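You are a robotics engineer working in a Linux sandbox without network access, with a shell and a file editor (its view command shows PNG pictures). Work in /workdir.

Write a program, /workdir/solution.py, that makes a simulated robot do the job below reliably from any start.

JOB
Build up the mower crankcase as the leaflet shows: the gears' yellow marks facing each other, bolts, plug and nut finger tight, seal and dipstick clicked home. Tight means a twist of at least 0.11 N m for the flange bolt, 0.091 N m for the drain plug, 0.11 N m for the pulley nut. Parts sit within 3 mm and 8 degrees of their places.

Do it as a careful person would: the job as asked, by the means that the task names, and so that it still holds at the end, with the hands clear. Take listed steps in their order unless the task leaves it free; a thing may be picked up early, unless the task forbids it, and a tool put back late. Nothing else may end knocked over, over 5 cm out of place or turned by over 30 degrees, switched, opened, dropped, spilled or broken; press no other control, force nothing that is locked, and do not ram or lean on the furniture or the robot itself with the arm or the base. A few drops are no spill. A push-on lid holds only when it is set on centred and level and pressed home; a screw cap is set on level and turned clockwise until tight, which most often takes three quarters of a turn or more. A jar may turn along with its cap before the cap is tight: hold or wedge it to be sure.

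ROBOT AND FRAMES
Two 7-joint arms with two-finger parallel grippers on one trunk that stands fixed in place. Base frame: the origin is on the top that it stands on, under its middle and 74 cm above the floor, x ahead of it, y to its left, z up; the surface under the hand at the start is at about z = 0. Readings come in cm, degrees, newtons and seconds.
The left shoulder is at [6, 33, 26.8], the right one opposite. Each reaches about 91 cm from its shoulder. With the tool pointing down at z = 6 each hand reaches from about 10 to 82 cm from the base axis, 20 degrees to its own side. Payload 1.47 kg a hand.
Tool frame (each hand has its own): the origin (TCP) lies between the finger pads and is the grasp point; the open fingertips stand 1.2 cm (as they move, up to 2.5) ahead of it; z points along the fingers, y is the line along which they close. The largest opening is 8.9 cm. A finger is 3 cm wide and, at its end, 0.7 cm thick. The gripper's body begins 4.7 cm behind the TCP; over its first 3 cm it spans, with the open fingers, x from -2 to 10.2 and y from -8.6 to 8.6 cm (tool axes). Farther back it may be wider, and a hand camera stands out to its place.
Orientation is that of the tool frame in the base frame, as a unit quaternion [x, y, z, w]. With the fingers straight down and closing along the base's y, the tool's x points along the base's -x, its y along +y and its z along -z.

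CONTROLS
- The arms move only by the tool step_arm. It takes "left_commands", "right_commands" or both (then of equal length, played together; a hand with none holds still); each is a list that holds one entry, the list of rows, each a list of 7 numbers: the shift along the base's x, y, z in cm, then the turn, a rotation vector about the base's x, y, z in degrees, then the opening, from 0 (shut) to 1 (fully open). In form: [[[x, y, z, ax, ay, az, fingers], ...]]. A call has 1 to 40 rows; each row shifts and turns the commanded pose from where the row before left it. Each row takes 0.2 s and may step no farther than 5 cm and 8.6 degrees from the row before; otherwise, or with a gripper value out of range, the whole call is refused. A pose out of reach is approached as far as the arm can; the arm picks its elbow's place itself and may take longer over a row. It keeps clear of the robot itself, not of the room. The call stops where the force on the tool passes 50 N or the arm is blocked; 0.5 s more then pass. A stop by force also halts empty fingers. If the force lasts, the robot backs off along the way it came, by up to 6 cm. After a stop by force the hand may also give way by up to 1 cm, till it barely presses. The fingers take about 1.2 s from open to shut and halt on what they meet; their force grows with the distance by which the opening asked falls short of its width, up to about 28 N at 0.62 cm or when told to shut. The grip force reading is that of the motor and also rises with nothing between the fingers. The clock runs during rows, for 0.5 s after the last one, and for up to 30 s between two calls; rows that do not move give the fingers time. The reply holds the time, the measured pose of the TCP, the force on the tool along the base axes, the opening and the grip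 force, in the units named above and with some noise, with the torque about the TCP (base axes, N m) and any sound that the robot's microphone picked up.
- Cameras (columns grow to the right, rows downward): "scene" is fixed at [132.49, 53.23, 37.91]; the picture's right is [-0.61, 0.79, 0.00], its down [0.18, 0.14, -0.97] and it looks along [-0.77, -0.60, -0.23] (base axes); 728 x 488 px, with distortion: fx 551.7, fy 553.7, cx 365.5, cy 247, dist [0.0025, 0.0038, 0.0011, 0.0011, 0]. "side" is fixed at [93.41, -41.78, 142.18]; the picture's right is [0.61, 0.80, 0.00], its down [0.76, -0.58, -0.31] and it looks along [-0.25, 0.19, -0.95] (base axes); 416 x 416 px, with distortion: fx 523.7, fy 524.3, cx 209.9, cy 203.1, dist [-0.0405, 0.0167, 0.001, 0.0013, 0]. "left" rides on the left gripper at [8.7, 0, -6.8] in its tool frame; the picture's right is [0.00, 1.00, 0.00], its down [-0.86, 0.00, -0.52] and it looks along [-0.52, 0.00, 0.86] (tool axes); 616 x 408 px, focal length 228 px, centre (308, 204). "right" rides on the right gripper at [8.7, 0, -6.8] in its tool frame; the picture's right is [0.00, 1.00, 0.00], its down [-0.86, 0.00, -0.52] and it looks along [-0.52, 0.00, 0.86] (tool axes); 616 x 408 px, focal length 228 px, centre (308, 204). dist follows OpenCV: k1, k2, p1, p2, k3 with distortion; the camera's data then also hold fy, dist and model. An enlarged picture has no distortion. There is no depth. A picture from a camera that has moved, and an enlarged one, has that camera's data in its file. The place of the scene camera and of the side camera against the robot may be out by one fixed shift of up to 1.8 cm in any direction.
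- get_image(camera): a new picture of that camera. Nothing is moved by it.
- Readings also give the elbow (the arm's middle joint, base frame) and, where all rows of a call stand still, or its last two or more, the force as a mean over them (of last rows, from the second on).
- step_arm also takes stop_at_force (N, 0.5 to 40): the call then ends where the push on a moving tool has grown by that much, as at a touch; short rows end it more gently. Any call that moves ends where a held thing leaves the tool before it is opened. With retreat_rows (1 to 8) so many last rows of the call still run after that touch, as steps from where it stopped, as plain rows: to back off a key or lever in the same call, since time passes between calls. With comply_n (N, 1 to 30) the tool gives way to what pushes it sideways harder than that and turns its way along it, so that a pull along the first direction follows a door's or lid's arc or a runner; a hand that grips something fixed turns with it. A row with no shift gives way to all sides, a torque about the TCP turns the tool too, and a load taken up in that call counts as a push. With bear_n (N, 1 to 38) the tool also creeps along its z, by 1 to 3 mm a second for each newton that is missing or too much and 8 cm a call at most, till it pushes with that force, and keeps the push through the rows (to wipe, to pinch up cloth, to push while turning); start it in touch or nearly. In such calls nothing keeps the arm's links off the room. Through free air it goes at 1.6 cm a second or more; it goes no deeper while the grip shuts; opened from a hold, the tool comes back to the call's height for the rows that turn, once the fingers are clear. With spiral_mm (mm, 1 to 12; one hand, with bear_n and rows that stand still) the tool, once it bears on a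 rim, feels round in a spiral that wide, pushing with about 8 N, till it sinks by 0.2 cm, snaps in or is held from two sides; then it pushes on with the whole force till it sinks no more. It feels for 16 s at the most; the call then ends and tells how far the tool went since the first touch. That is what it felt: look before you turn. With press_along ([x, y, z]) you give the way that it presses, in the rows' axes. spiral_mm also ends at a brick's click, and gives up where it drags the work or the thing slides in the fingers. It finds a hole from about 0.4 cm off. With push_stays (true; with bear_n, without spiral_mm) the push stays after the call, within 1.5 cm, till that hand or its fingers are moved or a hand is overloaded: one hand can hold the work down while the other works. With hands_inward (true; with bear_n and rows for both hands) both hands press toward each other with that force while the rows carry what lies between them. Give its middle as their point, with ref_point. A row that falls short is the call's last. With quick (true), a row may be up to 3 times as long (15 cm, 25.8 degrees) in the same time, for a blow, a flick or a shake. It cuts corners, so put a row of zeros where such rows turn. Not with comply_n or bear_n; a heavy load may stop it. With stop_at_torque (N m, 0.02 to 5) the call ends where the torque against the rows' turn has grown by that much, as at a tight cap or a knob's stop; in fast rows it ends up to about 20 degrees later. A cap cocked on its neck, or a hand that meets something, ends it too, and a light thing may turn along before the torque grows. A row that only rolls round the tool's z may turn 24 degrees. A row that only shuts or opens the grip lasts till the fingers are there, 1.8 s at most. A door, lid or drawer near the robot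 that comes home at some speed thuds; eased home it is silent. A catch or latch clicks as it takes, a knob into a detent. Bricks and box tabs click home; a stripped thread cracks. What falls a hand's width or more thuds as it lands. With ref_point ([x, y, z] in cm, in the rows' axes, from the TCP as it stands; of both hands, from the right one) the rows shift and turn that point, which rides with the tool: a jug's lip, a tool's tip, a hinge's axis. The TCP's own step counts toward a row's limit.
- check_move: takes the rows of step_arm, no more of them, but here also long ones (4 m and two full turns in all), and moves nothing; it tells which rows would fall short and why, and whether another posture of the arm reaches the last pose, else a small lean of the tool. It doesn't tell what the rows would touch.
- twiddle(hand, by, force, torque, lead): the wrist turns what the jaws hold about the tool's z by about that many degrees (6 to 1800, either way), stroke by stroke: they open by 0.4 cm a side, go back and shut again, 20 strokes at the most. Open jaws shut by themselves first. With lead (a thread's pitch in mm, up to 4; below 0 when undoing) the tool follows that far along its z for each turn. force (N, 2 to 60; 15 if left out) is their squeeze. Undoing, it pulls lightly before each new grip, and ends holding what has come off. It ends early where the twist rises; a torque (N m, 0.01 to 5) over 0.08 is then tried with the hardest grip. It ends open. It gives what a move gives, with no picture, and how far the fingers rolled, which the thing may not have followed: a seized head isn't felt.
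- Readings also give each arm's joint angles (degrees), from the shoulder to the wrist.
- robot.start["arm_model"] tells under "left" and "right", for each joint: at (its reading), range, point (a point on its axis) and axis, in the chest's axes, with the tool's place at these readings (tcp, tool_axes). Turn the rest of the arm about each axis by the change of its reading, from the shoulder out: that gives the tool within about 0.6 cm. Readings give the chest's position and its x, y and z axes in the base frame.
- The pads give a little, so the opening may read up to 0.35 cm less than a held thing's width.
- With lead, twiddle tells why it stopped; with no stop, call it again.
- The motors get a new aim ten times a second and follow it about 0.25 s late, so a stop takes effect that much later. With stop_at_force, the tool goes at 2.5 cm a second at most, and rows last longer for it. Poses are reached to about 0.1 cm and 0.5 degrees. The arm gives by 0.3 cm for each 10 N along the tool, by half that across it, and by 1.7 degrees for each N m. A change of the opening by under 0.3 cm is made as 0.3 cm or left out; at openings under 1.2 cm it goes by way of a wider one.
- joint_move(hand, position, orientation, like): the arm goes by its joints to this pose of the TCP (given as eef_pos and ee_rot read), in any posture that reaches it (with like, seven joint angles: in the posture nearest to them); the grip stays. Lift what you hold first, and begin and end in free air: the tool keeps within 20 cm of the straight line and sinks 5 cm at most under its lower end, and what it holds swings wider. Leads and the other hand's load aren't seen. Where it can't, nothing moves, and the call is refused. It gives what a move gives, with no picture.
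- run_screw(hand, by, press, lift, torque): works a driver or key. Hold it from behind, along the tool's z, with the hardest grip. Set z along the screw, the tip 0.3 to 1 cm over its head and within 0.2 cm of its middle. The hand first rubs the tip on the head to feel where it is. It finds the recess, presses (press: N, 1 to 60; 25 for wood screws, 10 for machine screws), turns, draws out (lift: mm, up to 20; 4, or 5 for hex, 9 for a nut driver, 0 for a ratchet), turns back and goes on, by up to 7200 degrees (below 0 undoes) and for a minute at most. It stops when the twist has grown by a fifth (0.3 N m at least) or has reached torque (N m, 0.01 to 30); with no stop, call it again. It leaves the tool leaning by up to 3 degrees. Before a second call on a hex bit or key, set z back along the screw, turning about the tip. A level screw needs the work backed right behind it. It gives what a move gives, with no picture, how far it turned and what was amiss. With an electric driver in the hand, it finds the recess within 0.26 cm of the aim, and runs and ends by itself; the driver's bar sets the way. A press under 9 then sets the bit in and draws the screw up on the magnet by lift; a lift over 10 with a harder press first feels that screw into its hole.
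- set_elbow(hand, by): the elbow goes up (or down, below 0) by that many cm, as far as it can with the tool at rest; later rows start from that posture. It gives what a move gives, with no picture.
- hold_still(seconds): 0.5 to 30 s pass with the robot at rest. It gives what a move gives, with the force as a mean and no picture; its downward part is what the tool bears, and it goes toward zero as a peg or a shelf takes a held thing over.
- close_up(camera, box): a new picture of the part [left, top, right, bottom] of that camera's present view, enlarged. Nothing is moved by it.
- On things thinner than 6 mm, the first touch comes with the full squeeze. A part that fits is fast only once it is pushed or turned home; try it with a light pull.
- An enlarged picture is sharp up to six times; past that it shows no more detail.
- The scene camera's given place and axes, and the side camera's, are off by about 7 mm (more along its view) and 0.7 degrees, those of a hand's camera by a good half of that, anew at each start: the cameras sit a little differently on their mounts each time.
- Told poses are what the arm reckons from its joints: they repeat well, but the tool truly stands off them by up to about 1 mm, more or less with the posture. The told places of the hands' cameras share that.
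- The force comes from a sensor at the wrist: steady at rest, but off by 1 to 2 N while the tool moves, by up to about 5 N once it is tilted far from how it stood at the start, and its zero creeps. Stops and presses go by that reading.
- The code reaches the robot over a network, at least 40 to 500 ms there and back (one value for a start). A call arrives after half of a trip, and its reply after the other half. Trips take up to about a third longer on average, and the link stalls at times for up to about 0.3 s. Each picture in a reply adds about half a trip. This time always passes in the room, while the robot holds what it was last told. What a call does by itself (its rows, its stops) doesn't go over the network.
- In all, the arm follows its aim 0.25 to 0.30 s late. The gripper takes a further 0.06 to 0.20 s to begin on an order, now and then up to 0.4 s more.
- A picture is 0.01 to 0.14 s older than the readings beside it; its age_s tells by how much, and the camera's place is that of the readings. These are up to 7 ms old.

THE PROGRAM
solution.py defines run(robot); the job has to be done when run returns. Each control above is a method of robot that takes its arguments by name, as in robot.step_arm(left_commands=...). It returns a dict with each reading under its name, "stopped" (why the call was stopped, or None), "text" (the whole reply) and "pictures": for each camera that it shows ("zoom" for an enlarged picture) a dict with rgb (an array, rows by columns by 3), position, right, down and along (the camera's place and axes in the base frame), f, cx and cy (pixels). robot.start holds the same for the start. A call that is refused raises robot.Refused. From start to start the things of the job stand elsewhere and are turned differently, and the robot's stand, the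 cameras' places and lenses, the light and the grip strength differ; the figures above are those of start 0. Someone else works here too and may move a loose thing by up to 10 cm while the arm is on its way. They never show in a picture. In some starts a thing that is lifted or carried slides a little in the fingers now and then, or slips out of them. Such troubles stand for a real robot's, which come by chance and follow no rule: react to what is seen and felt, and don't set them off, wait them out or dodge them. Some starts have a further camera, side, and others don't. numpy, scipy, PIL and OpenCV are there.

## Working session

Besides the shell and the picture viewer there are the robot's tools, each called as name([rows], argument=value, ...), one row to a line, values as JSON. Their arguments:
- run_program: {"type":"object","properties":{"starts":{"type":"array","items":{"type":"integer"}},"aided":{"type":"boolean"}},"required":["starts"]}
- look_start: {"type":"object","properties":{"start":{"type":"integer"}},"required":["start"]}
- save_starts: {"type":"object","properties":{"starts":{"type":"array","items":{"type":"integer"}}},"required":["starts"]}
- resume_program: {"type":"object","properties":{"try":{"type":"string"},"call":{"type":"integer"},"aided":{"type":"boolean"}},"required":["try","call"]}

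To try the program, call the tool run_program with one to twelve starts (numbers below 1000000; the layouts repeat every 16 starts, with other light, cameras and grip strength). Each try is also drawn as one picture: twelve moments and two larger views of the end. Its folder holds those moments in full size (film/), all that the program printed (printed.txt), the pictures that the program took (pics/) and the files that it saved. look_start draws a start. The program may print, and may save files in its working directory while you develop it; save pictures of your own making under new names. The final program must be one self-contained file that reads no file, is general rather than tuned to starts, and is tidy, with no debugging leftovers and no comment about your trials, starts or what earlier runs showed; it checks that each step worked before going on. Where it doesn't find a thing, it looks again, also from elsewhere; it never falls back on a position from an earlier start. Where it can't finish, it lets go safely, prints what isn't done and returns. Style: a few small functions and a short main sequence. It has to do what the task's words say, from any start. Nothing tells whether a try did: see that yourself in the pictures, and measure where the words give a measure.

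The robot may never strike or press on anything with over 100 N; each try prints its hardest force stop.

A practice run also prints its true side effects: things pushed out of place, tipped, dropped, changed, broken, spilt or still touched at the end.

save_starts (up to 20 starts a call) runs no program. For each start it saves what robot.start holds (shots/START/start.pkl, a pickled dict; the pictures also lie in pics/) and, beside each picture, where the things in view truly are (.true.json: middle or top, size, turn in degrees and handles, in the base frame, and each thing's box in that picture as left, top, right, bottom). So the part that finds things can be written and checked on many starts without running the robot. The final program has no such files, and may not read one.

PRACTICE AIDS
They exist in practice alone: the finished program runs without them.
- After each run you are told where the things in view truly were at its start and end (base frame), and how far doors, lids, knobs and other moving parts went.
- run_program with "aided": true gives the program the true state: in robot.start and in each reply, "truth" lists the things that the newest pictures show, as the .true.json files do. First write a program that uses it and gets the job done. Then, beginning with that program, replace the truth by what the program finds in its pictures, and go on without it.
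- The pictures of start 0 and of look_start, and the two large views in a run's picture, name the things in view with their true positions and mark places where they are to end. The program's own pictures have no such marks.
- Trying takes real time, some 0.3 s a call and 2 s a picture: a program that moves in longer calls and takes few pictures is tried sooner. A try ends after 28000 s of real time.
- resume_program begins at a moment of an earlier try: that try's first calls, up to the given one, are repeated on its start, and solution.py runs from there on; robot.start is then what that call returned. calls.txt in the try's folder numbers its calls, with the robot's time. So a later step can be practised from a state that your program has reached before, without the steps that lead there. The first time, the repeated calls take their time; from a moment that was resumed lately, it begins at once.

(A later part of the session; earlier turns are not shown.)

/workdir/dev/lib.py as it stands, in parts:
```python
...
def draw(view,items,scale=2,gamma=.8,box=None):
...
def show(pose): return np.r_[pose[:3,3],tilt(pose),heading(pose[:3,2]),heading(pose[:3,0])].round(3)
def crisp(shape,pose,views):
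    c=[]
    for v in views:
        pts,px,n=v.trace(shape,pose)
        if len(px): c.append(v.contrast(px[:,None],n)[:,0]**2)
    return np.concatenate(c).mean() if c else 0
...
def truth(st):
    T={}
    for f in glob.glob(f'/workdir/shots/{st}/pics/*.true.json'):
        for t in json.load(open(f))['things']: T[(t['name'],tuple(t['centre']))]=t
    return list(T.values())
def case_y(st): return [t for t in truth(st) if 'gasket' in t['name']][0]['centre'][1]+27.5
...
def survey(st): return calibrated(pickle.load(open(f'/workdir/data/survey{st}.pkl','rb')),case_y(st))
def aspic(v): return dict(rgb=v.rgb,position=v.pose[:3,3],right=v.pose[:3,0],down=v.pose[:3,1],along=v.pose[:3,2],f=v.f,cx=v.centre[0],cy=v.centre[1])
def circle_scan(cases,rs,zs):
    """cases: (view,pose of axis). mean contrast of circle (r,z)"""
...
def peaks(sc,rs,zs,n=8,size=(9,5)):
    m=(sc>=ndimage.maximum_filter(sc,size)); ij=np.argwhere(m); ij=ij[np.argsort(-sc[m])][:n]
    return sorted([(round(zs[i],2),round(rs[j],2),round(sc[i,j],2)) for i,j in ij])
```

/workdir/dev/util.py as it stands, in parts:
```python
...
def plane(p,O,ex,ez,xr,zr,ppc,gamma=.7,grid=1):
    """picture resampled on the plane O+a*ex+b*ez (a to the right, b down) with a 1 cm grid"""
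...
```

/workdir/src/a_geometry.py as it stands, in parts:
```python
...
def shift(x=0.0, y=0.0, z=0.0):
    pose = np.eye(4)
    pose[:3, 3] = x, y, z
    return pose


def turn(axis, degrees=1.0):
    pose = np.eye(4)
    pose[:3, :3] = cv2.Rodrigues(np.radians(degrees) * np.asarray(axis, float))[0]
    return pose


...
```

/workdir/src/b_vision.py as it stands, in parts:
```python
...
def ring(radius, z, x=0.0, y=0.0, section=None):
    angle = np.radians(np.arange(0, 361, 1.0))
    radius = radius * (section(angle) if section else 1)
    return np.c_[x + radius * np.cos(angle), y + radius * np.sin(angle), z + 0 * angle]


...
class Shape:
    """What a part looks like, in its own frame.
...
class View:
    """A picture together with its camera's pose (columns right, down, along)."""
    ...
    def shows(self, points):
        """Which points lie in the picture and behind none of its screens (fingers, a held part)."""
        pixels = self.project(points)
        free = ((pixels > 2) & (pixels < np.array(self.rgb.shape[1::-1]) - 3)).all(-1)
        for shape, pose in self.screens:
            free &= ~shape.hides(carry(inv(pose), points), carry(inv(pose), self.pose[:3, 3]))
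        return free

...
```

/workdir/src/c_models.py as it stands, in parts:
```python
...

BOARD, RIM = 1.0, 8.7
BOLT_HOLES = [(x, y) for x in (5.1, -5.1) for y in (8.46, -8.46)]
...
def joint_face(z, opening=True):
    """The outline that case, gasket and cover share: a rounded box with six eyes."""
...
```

View /tmp/m.png

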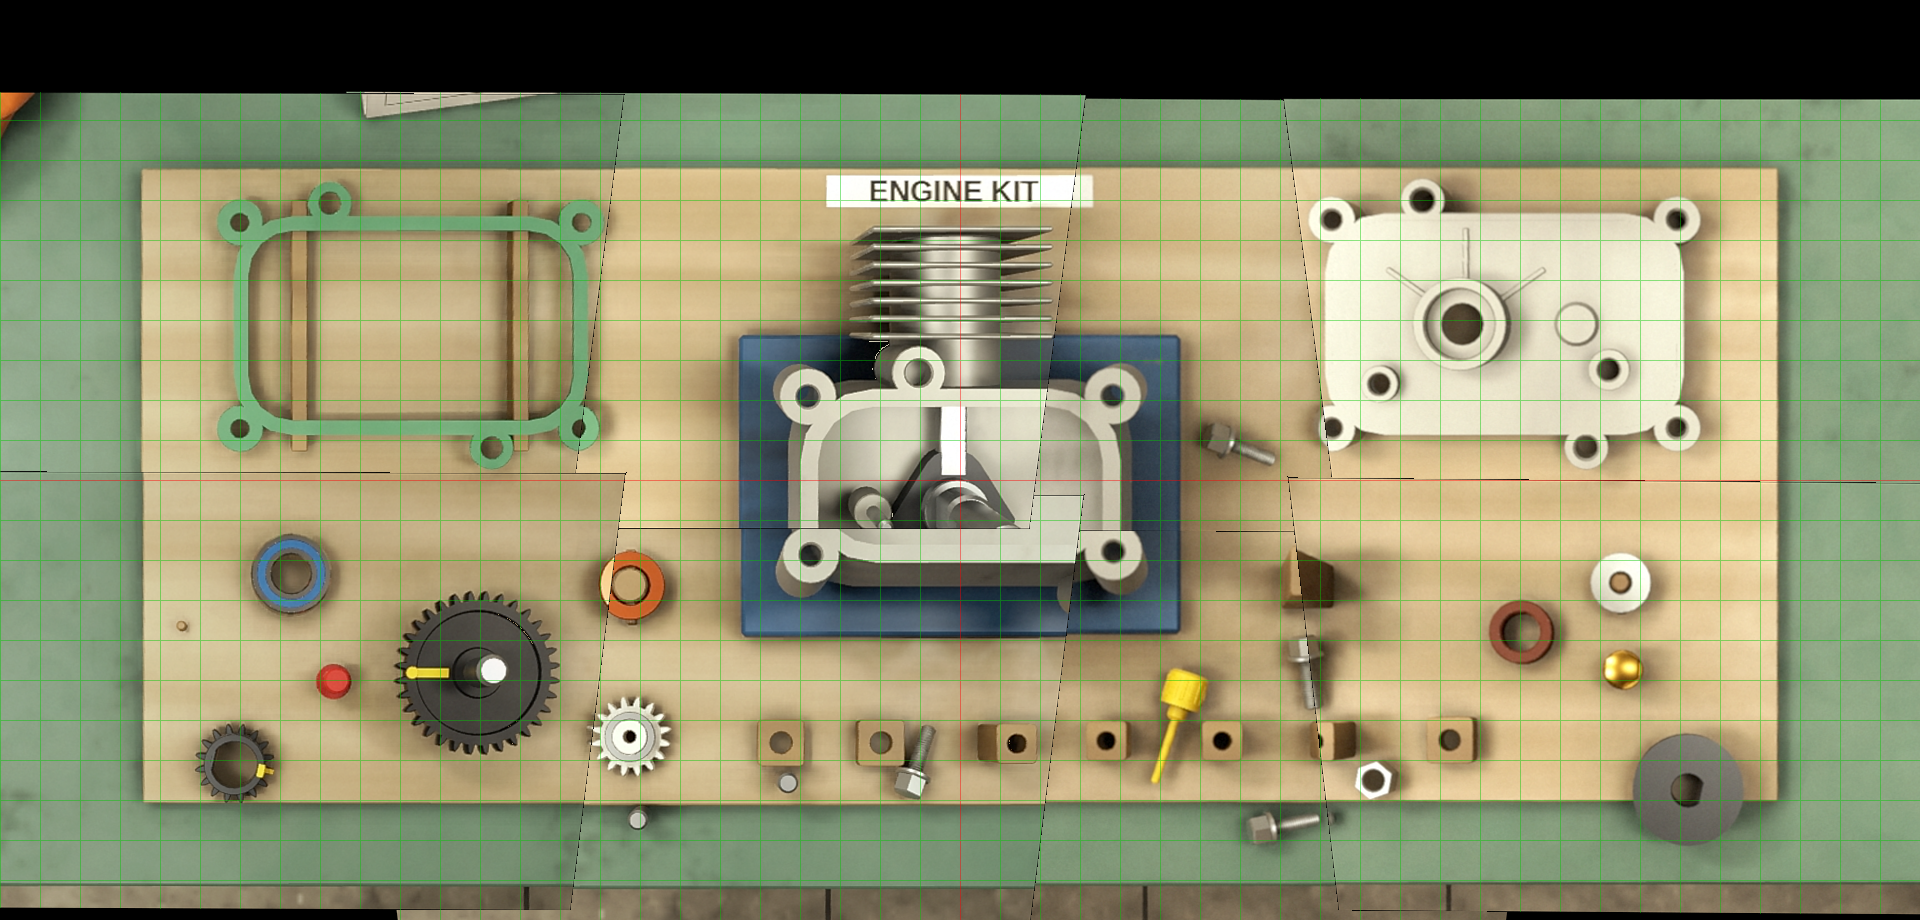

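```bash
cd /workdir/dev && cat > /tmp/g.py <<'EOF'
import sys; sys.path.insert(0,'/workdir/dev')
from lib import *
np.set_printoptions(legacy='1.25')
VV={st:survey(st) for st in (1,2,6,7,10,12,13,14,15)}
def rel(v):
    w=View.__new__(View); w.__dict__=dict(v.__dict__); w.pose=inv(v.case)@v.pose; return w
W=[rel(v) for st in VV for v in VV[st]]
def box(hx,hy): return Shape(lines=[[(-hx,-hy,0),(hx,-hy,0),(hx,hy,0),(-hx,hy,0),(-hx,-hy,0)]],spacing=min(hx+hy,8)/12)
for name,x,y in (('dowel1',13,-9),('dowel2',13,-4),('b1',13,2),('b2',13,7.5),('b3',13,13),('b4',13,18.5),('plug',13,24.5),('dip',5,17.5),('cam',9.5,-25),('peg',7.2,-39),('tw',5,-16.5),('pw',5,33)):
    U=[w for w in W if w.shows(np.array([[x,y,3]]))[0]][:30]
    rs=np.arange(.15,1.1,.03); zs=np.arange(1.2,7,.05)
    sc=circle_scan([(u,shift(x,y)) for u in U],rs,zs); pk=sorted(peaks(sc,rs,zs,2),key=lambda p:-p[2]); z=pk[0][0]
    hs=np.arange(.7,1.6,.02); b=[crisp(box(h,h),shift(x,y,z),U) for h in hs]
    print(name,len(U),pk,'half',hs[np.argmax(b)].round(2))
for name,x,y,hx,hy,zs in (('plate',0,0,7.5,11,np.arange(1,4,.1)),('fin',-9.7,-1.85,2.4,3.5,np.arange(5,10,.1)),('rail',-8,-22,6.2,.33,np.arange(1.2,3,.1))):
    U=[w for w in W if w.shows(np.array([[x,y,3]]))[0]][:40]
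    r=sorted([(round(crisp(box(hx+a,hy+b),shift(x,y,z),U),2),round(z,1),round(hx+a,2),round(hy+b,2)) for z in zs for a in (-.15,0,.15) for b in (-.1,0,.1)])[-3:]; print(name,r)
t=[t for t in truth(10) if 'cover' in t['name']][0]; print(t)
U=[v for v in VV[10] if v.tag=='tile' and v.shows(np.array([t['centre']]))[0]]
S=Shape(lines=joint_face(0,False),spacing=.2)
T,s=fit(S,shift(*t['centre'][:2],2.0)@turn(Z,t['yaw']-90),U,(.3,.3,.5,.3,.3,1),searches=2); print(show(T),s,len(U))
cv2.imwrite('/tmp/m.png',np.hstack([plane(aspic(U[0]),T[:3,3],T[:3,1],T[:3,0],(-10,10),(-8,8),50),cv2.resize(draw(U[0],[(S,T)]),(1200,800))]))
EOF
time python3 /tmp/g.py
```

```text
dowel1 30 [(1.2, 0.3, 0.29), (1.2, 0.57, 0.25)] half 1.12
dowel2 30 [(1.3, 0.21, 0.27), (1.2, 0.6, 0.25)] half 1.5
b1 30 [(2.75, 0.45, 0.71), (2.1, 0.75, 0.36)] half 0.94
b2 30 [(2.75, 0.45, 0.71), (3.75, 0.42, 0.28)] half 0.94
b3 27 [(2.9, 0.42, 0.72), (2.15, 0.39, 0.46)] half 0.9
b4 10 [(3.1, 0.45, 0.72), (1.7, 0.69, 0.31)] half 0.9
plug 18 [(1.3, 0.54, 0.75), (3.2, 1.05, 0.19)] half 1.14
dip 10 [(3.2, 0.54, 0.68), (1.5, 0.93, 0.31)] half 1.16
cam 18 [(6.2, 0.63, 0.35), (3.45, 0.99, 0.26)] half 0.7
peg 9 [(1.2, 0.21, 0.25), (1.2, 0.39, 0.21)] half 1.6
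tw 11 [(1.2, 0.87, 0.69), (2.9, 0.45, 0.25)] half 0.82
pw 9 [(1.2, 0.51, 0.78), (3.35, 0.96, 0.35)] half 1.42
plate [(0.33, 1.1, 7.5, 11), (0.33, 1.2, 7.5, 10.9), (0.34, 1.0, 7.5, 11)]
fin [(0.44, 7.3, 2.25, 3.6), (0.44, 7.4, 2.25, 3.5), (0.45, 7.4, 2.25, 3.6)]
rail [(0.39, 1.2, 6.35, 0.33), (0.4, 1.2, 6.2, 0.33), (0.42, 1.2, 6.05, 0.33)]
{'name': 'sump cover', 'centre': [41.5, 37.4, 2.6], 'size': [19.2, 14.3, 3.1], 'yaw': 90.0, 'tilt': 0, 'foot_top_z': [1.0, 4.1], 'box': [336, 91, 485, 190]}
[ 41.653  37.349   1.836   0.051 -24.443   0.161] 0.8405845761299133 2
real	0m25.286s
user	0m26.869s
sys	0m1.774s
```

View /tmp/m.png

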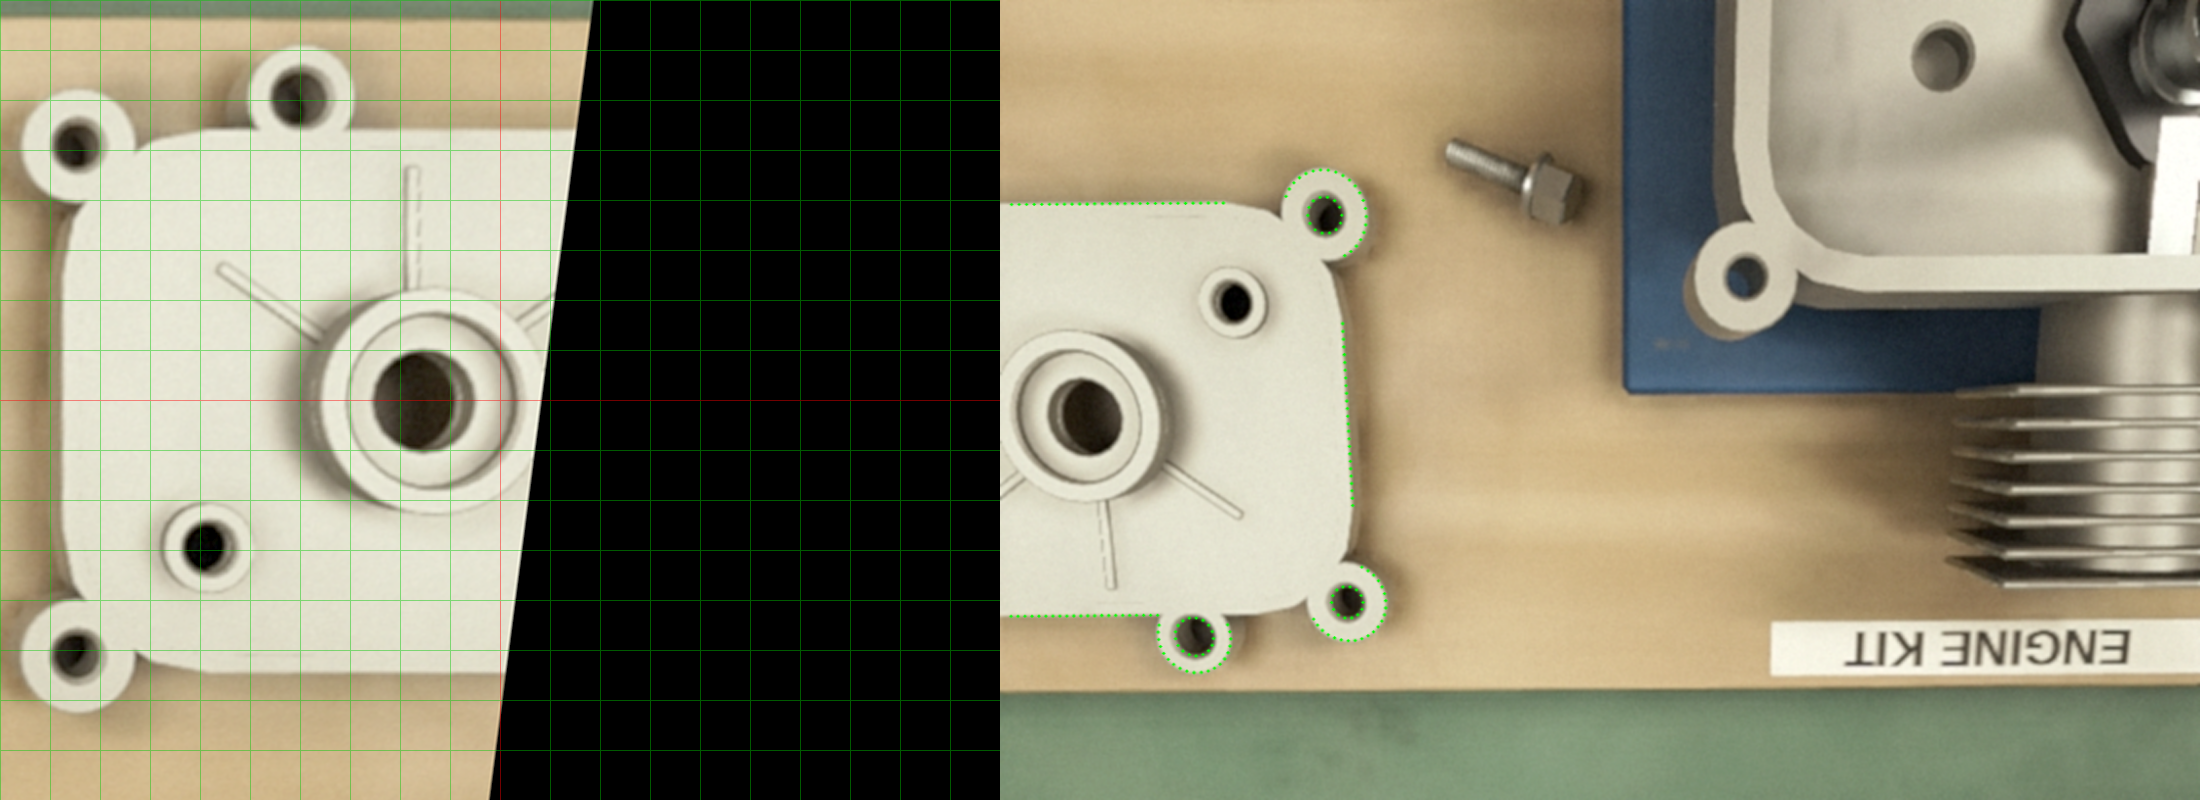

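```bash
cd /workdir/dev && cat > /tmp/g.py <<'EOF'
import sys; sys.path.insert(0,'/workdir/dev')
from lib import *
np.set_printoptions(legacy='1.25')
R=[];Q=[]
for st in range(16):
    V=survey(st); c=case_y(st)
    for S,P,acc in ((Shape(lines=[ring(1.7,0),ring(1.0,0)]),[54.5,c-16.5,2.1],R),(Shape(lines=joint_face(0),spacing=.2),[41.5,c-27.5,2.2],Q)):
        U=[v for v in V if v.tag=='tile' and v.hand=='right' and v.err>0 and v.shows(np.array([P])+[[0,5*(acc is Q),0]])[0]]
        if len(U)<2: continue
        T,s=fit(S,shift(*P),U,(.3,.3,.8,0,0,.2),searches=2); acc.append(np.r_[T[:3,3]-P,s,len(U)])
for a in (R,Q): print(np.median(a,0),np.std(a,0),len(a))
EOF
time python3 /tmp/g.py
```

```text
[ 0.241 -0.032 -0.634  0.851  2.   ] [0.066 0.031 0.041 0.023 0.   ] 3
[ 0.213  0.    -0.766  0.737  2.   ] [0.028 0.036 0.043 0.018 0.   ] 16
real	0m20.097s
user	0m28.934s
sys	0m0.192s
```

```bash
cd /workdir/dev && sed -i 's/BOARD, RIM = 1.0, 8.7/BOARD, RIM = 1.0, 9.47/' ../src/c_models.py && python3 /tmp/g.py && cat > /tmp/g.py <<'EOF'
import sys; sys.path.insert(0,'/workdir/dev')
from lib import *
np.set_printoptions(legacy='1.25')
VV={st:survey(st) for st in (1,2,6,7,10,12,13,14,15)}
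def rel(v):
    w=View.__new__(View); w.__dict__=dict(v.__dict__); w.pose=inv(v.case)@v.pose; return w
W=[rel(v) for st in VV for v in VV[st]]
def box(hx,hy): return Shape(lines=[[(-hx,-hy,0),(hx,-hy,0),(hx,hy,0),(-hx,hy,0),(-hx,-hy,0)]],spacing=min(hx+hy,8)/12)
for name,x,y in (('dowel1',13,-9),('dowel2',13,-4),('b1',13,2),('b2',13,7.5),('b3',13,13),('b4',13,18.5),('plug',13,24.5),('dip',5,17.5),('cam',9.5,-25),('peg',7,-39),('tw',5,-16.5),('pw',5,33)):
    U=[w for w in W if w.shows(np.array([[x,y,3]]))[0]][:30]
    rs=np.arange(.15,1.1,.03); zs=np.arange(1.2,7,.05)
    sc=circle_scan([(u,shift(x,y)) for u in U],rs,zs); pk=sorted(peaks(sc,rs,zs,2),key=lambda p:-p[2]); z=pk[0][0]
    hs=np.arange(.7,1.6,.02); b=[crisp(box(h,h),shift(x,y,z),U) for h in hs]
    print(name,len(U),pk,'half',hs[np.argmax(b)].round(2))
for name,x,y,hx,hy,zs in (('plate',0,0,7.5,11,np.arange(1,4,.1)),('fin',-9.7,-1.85,2.4,3.5,np.arange(5,10,.1)),('rail',-8,-22,6.2,.33,np.arange(1.2,3,.1)),('board',0,0,15.85,41,[.9,1,1.1])):
    U=[w for w in W if w.shows(np.array([[x,y,3]]))[0] or name=='board'][:40]
    r=sorted([(round(crisp(box(hx+a,hy+b),shift(x,y,z),U),2),round(z,1),round(hx+a,2),round(hy+b,2)) for z in zs for a in (-.15,0,.15) for b in (-.1,0,.1)])[-3:]; print(name,r)
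S=Shape(lines=joint_face(0,False),spacing=.2); C=[]
for st in VV:
    t=[t for t in truth(st) if 'cover' in t['name']][0]
    U=[v for v in VV[st] if v.tag=='tile' and v.shows(np.array([t['centre']]))[0]]
    T,s=fit(S,shift(*t['centre'][:2],2.6)@turn(Z,t['yaw']-90),U,(.3,.3,.5,.5,.5,1),searches=2); print(show(T),t['centre'],round(s,2),len(U)); C+=[(u,T) for u in U]
for name,x,y in (('boss',0,-1.85),('dip',2.95,-6.05),('plug',2.3,5.2),('camb',0,3.55)):
    rs=np.arange(.3,2.6 if name=='boss' else 1.3,.03); zs=np.arange(-.5,2,.05)
    b=max((np.sort(circle_scan([(u,T@shift(x+a,y+c)) for u,T in C[:8]],rs,zs[::2]).ravel())[-4:].mean(),round(x+a,2),round(y+c,2)) for a in np.arange(-.1,.11,.05) for c in np.arange(-.15,.16,.05))
    print(name,b,peaks(circle_scan([(u,T@shift(*b[1:])) for u,T in C],rs,zs),rs,zs,6))
EOF
time python3 /tmp/g.py
```

```text
[ 0.016 -0.025  0.1    0.85   2.   ] [0.053 0.025 0.065 0.026 0.   ] 5
[ 0.013  0.001 -0.026  0.736  2.   ] [0.028 0.036 0.042 0.018 0.   ] 16
dowel1 30 [(1.5, 0.54, 0.49), (1.2, 1.08, 0.2)] half 1.14
dowel2 30 [(1.45, 0.54, 0.44), (2.05, 0.24, 0.28)] half 1.16
b1 30 [(3.5, 0.42, 0.59), (2.9, 0.75, 0.38)] half 0.94
b2 30 [(3.5, 0.45, 0.61), (2.85, 0.3, 0.32)] half 0.94
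b3 27 [(3.65, 0.36, 0.55), (2.9, 0.33, 0.36)] half 0.92
b4 10 [(3.55, 0.33, 0.4), (4.25, 0.63, 0.34)] half 0.8
plug 18 [(2.05, 0.39, 0.36), (1.2, 0.9, 0.31)] half 1.14
dip 10 [(3.95, 0.33, 0.38), (4.25, 0.39, 0.38)] half 0.86
cam 18 [(6.85, 0.63, 0.55), (4.3, 1.08, 0.31)] half 0.7
peg 9 [(1.2, 0.27, 0.36), (6.95, 1.08, 0.12)] half 0.7
tw 15 [(2.1, 0.81, 0.72), (2.05, 0.99, 0.67)] half 0.76
pw 9 [(2.4, 0.57, 0.84), (5.15, 0.93, 0.34)] half 1.38
plate [(0.35, 1.8, 7.5, 11), (0.35, 1.9, 7.5, 11), (0.36, 1.7, 7.5, 11)]
fin [(0.47, 8.2, 2.25, 3.5), (0.48, 8.1, 2.25, 3.6), (0.49, 8.2, 2.25, 3.6)]
rail [(0.41, 2.0, 6.35, 0.33), (0.43, 1.9, 6.2, 0.33), (0.43, 1.9, 6.35, 0.33)]
board [(0.59, 1, 16.0, 41), (0.61, 0.9, 16.0, 41.1), (0.62, 0.9, 16.0, 41)]
[  41.499   37.425    2.627    0.293 -126.889    0.05 ] [41.5, 37.4, 2.6] 0.85 2
[ 41.527  32.36    2.534   0.533 -93.344   0.026] [41.5, 32.3, 2.6] 0.86 2
[  36.687   46.483    2.512    1.604  155.187 -168.816] [36.7, 46.5, 2.5] 0.89 1
[ 35.626  42.246   2.628   0.088 113.587 -84.55 ] [35.6, 42.3, 2.6] 0.87 1
[ 41.455  37.347   2.581   0.098 -28.595   0.163] [41.5, 37.4, 2.6] 0.84 2
[ 39.892  39.155   2.633   0.122 -40.558 -26.262] [39.8, 39.2, 2.6] 0.86 1
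[  41.462   32.322    2.549    0.153 -131.932    0.024] [41.5, 32.3, 2.6] 0.87 2
[41.47  17.413  2.581  0.294 93.187  0.216] [41.5, 17.4, 2.6] 0.86 2
[  39.972   23.815    2.672    0.209  -76.223 -157.943] [40.0, 23.8, 2.6] 0.86 1
boss (0.8385137096047401, 0.0, -1.85) [(-0.35, 2.13, 0.52), (0.1, 1.89, 0.5), (0.85, 1.02, 0.85), (0.95, 1.62, 0.6), (1.35, 1.74, 0.66), (1.35, 2.16, 0.51)]
dip (0.724907798692584, 2.9, -5.95) [(-0.1, 0.69, 0.57), (0.45, 0.84, 0.44), (0.5, 0.54, 0.78)]
plug (0.5216716639697552, 2.2, 5.15) [(0.7, 0.93, 0.33), (0.75, 0.57, 0.54)]
camb (0.4368610046803951, 0.0, 3.55) [(-0.35, 0.33, 0.0), (0.05, 1.11, 0.45), (0.35, 0.9, 0.46), (1.2, 0.96, 0.41), (1.25, 0.45, 0.0), (1.95, 0.36, 0.0)]
real	0m30.487s
user	0m34.066s
sys	0m1.646s
```

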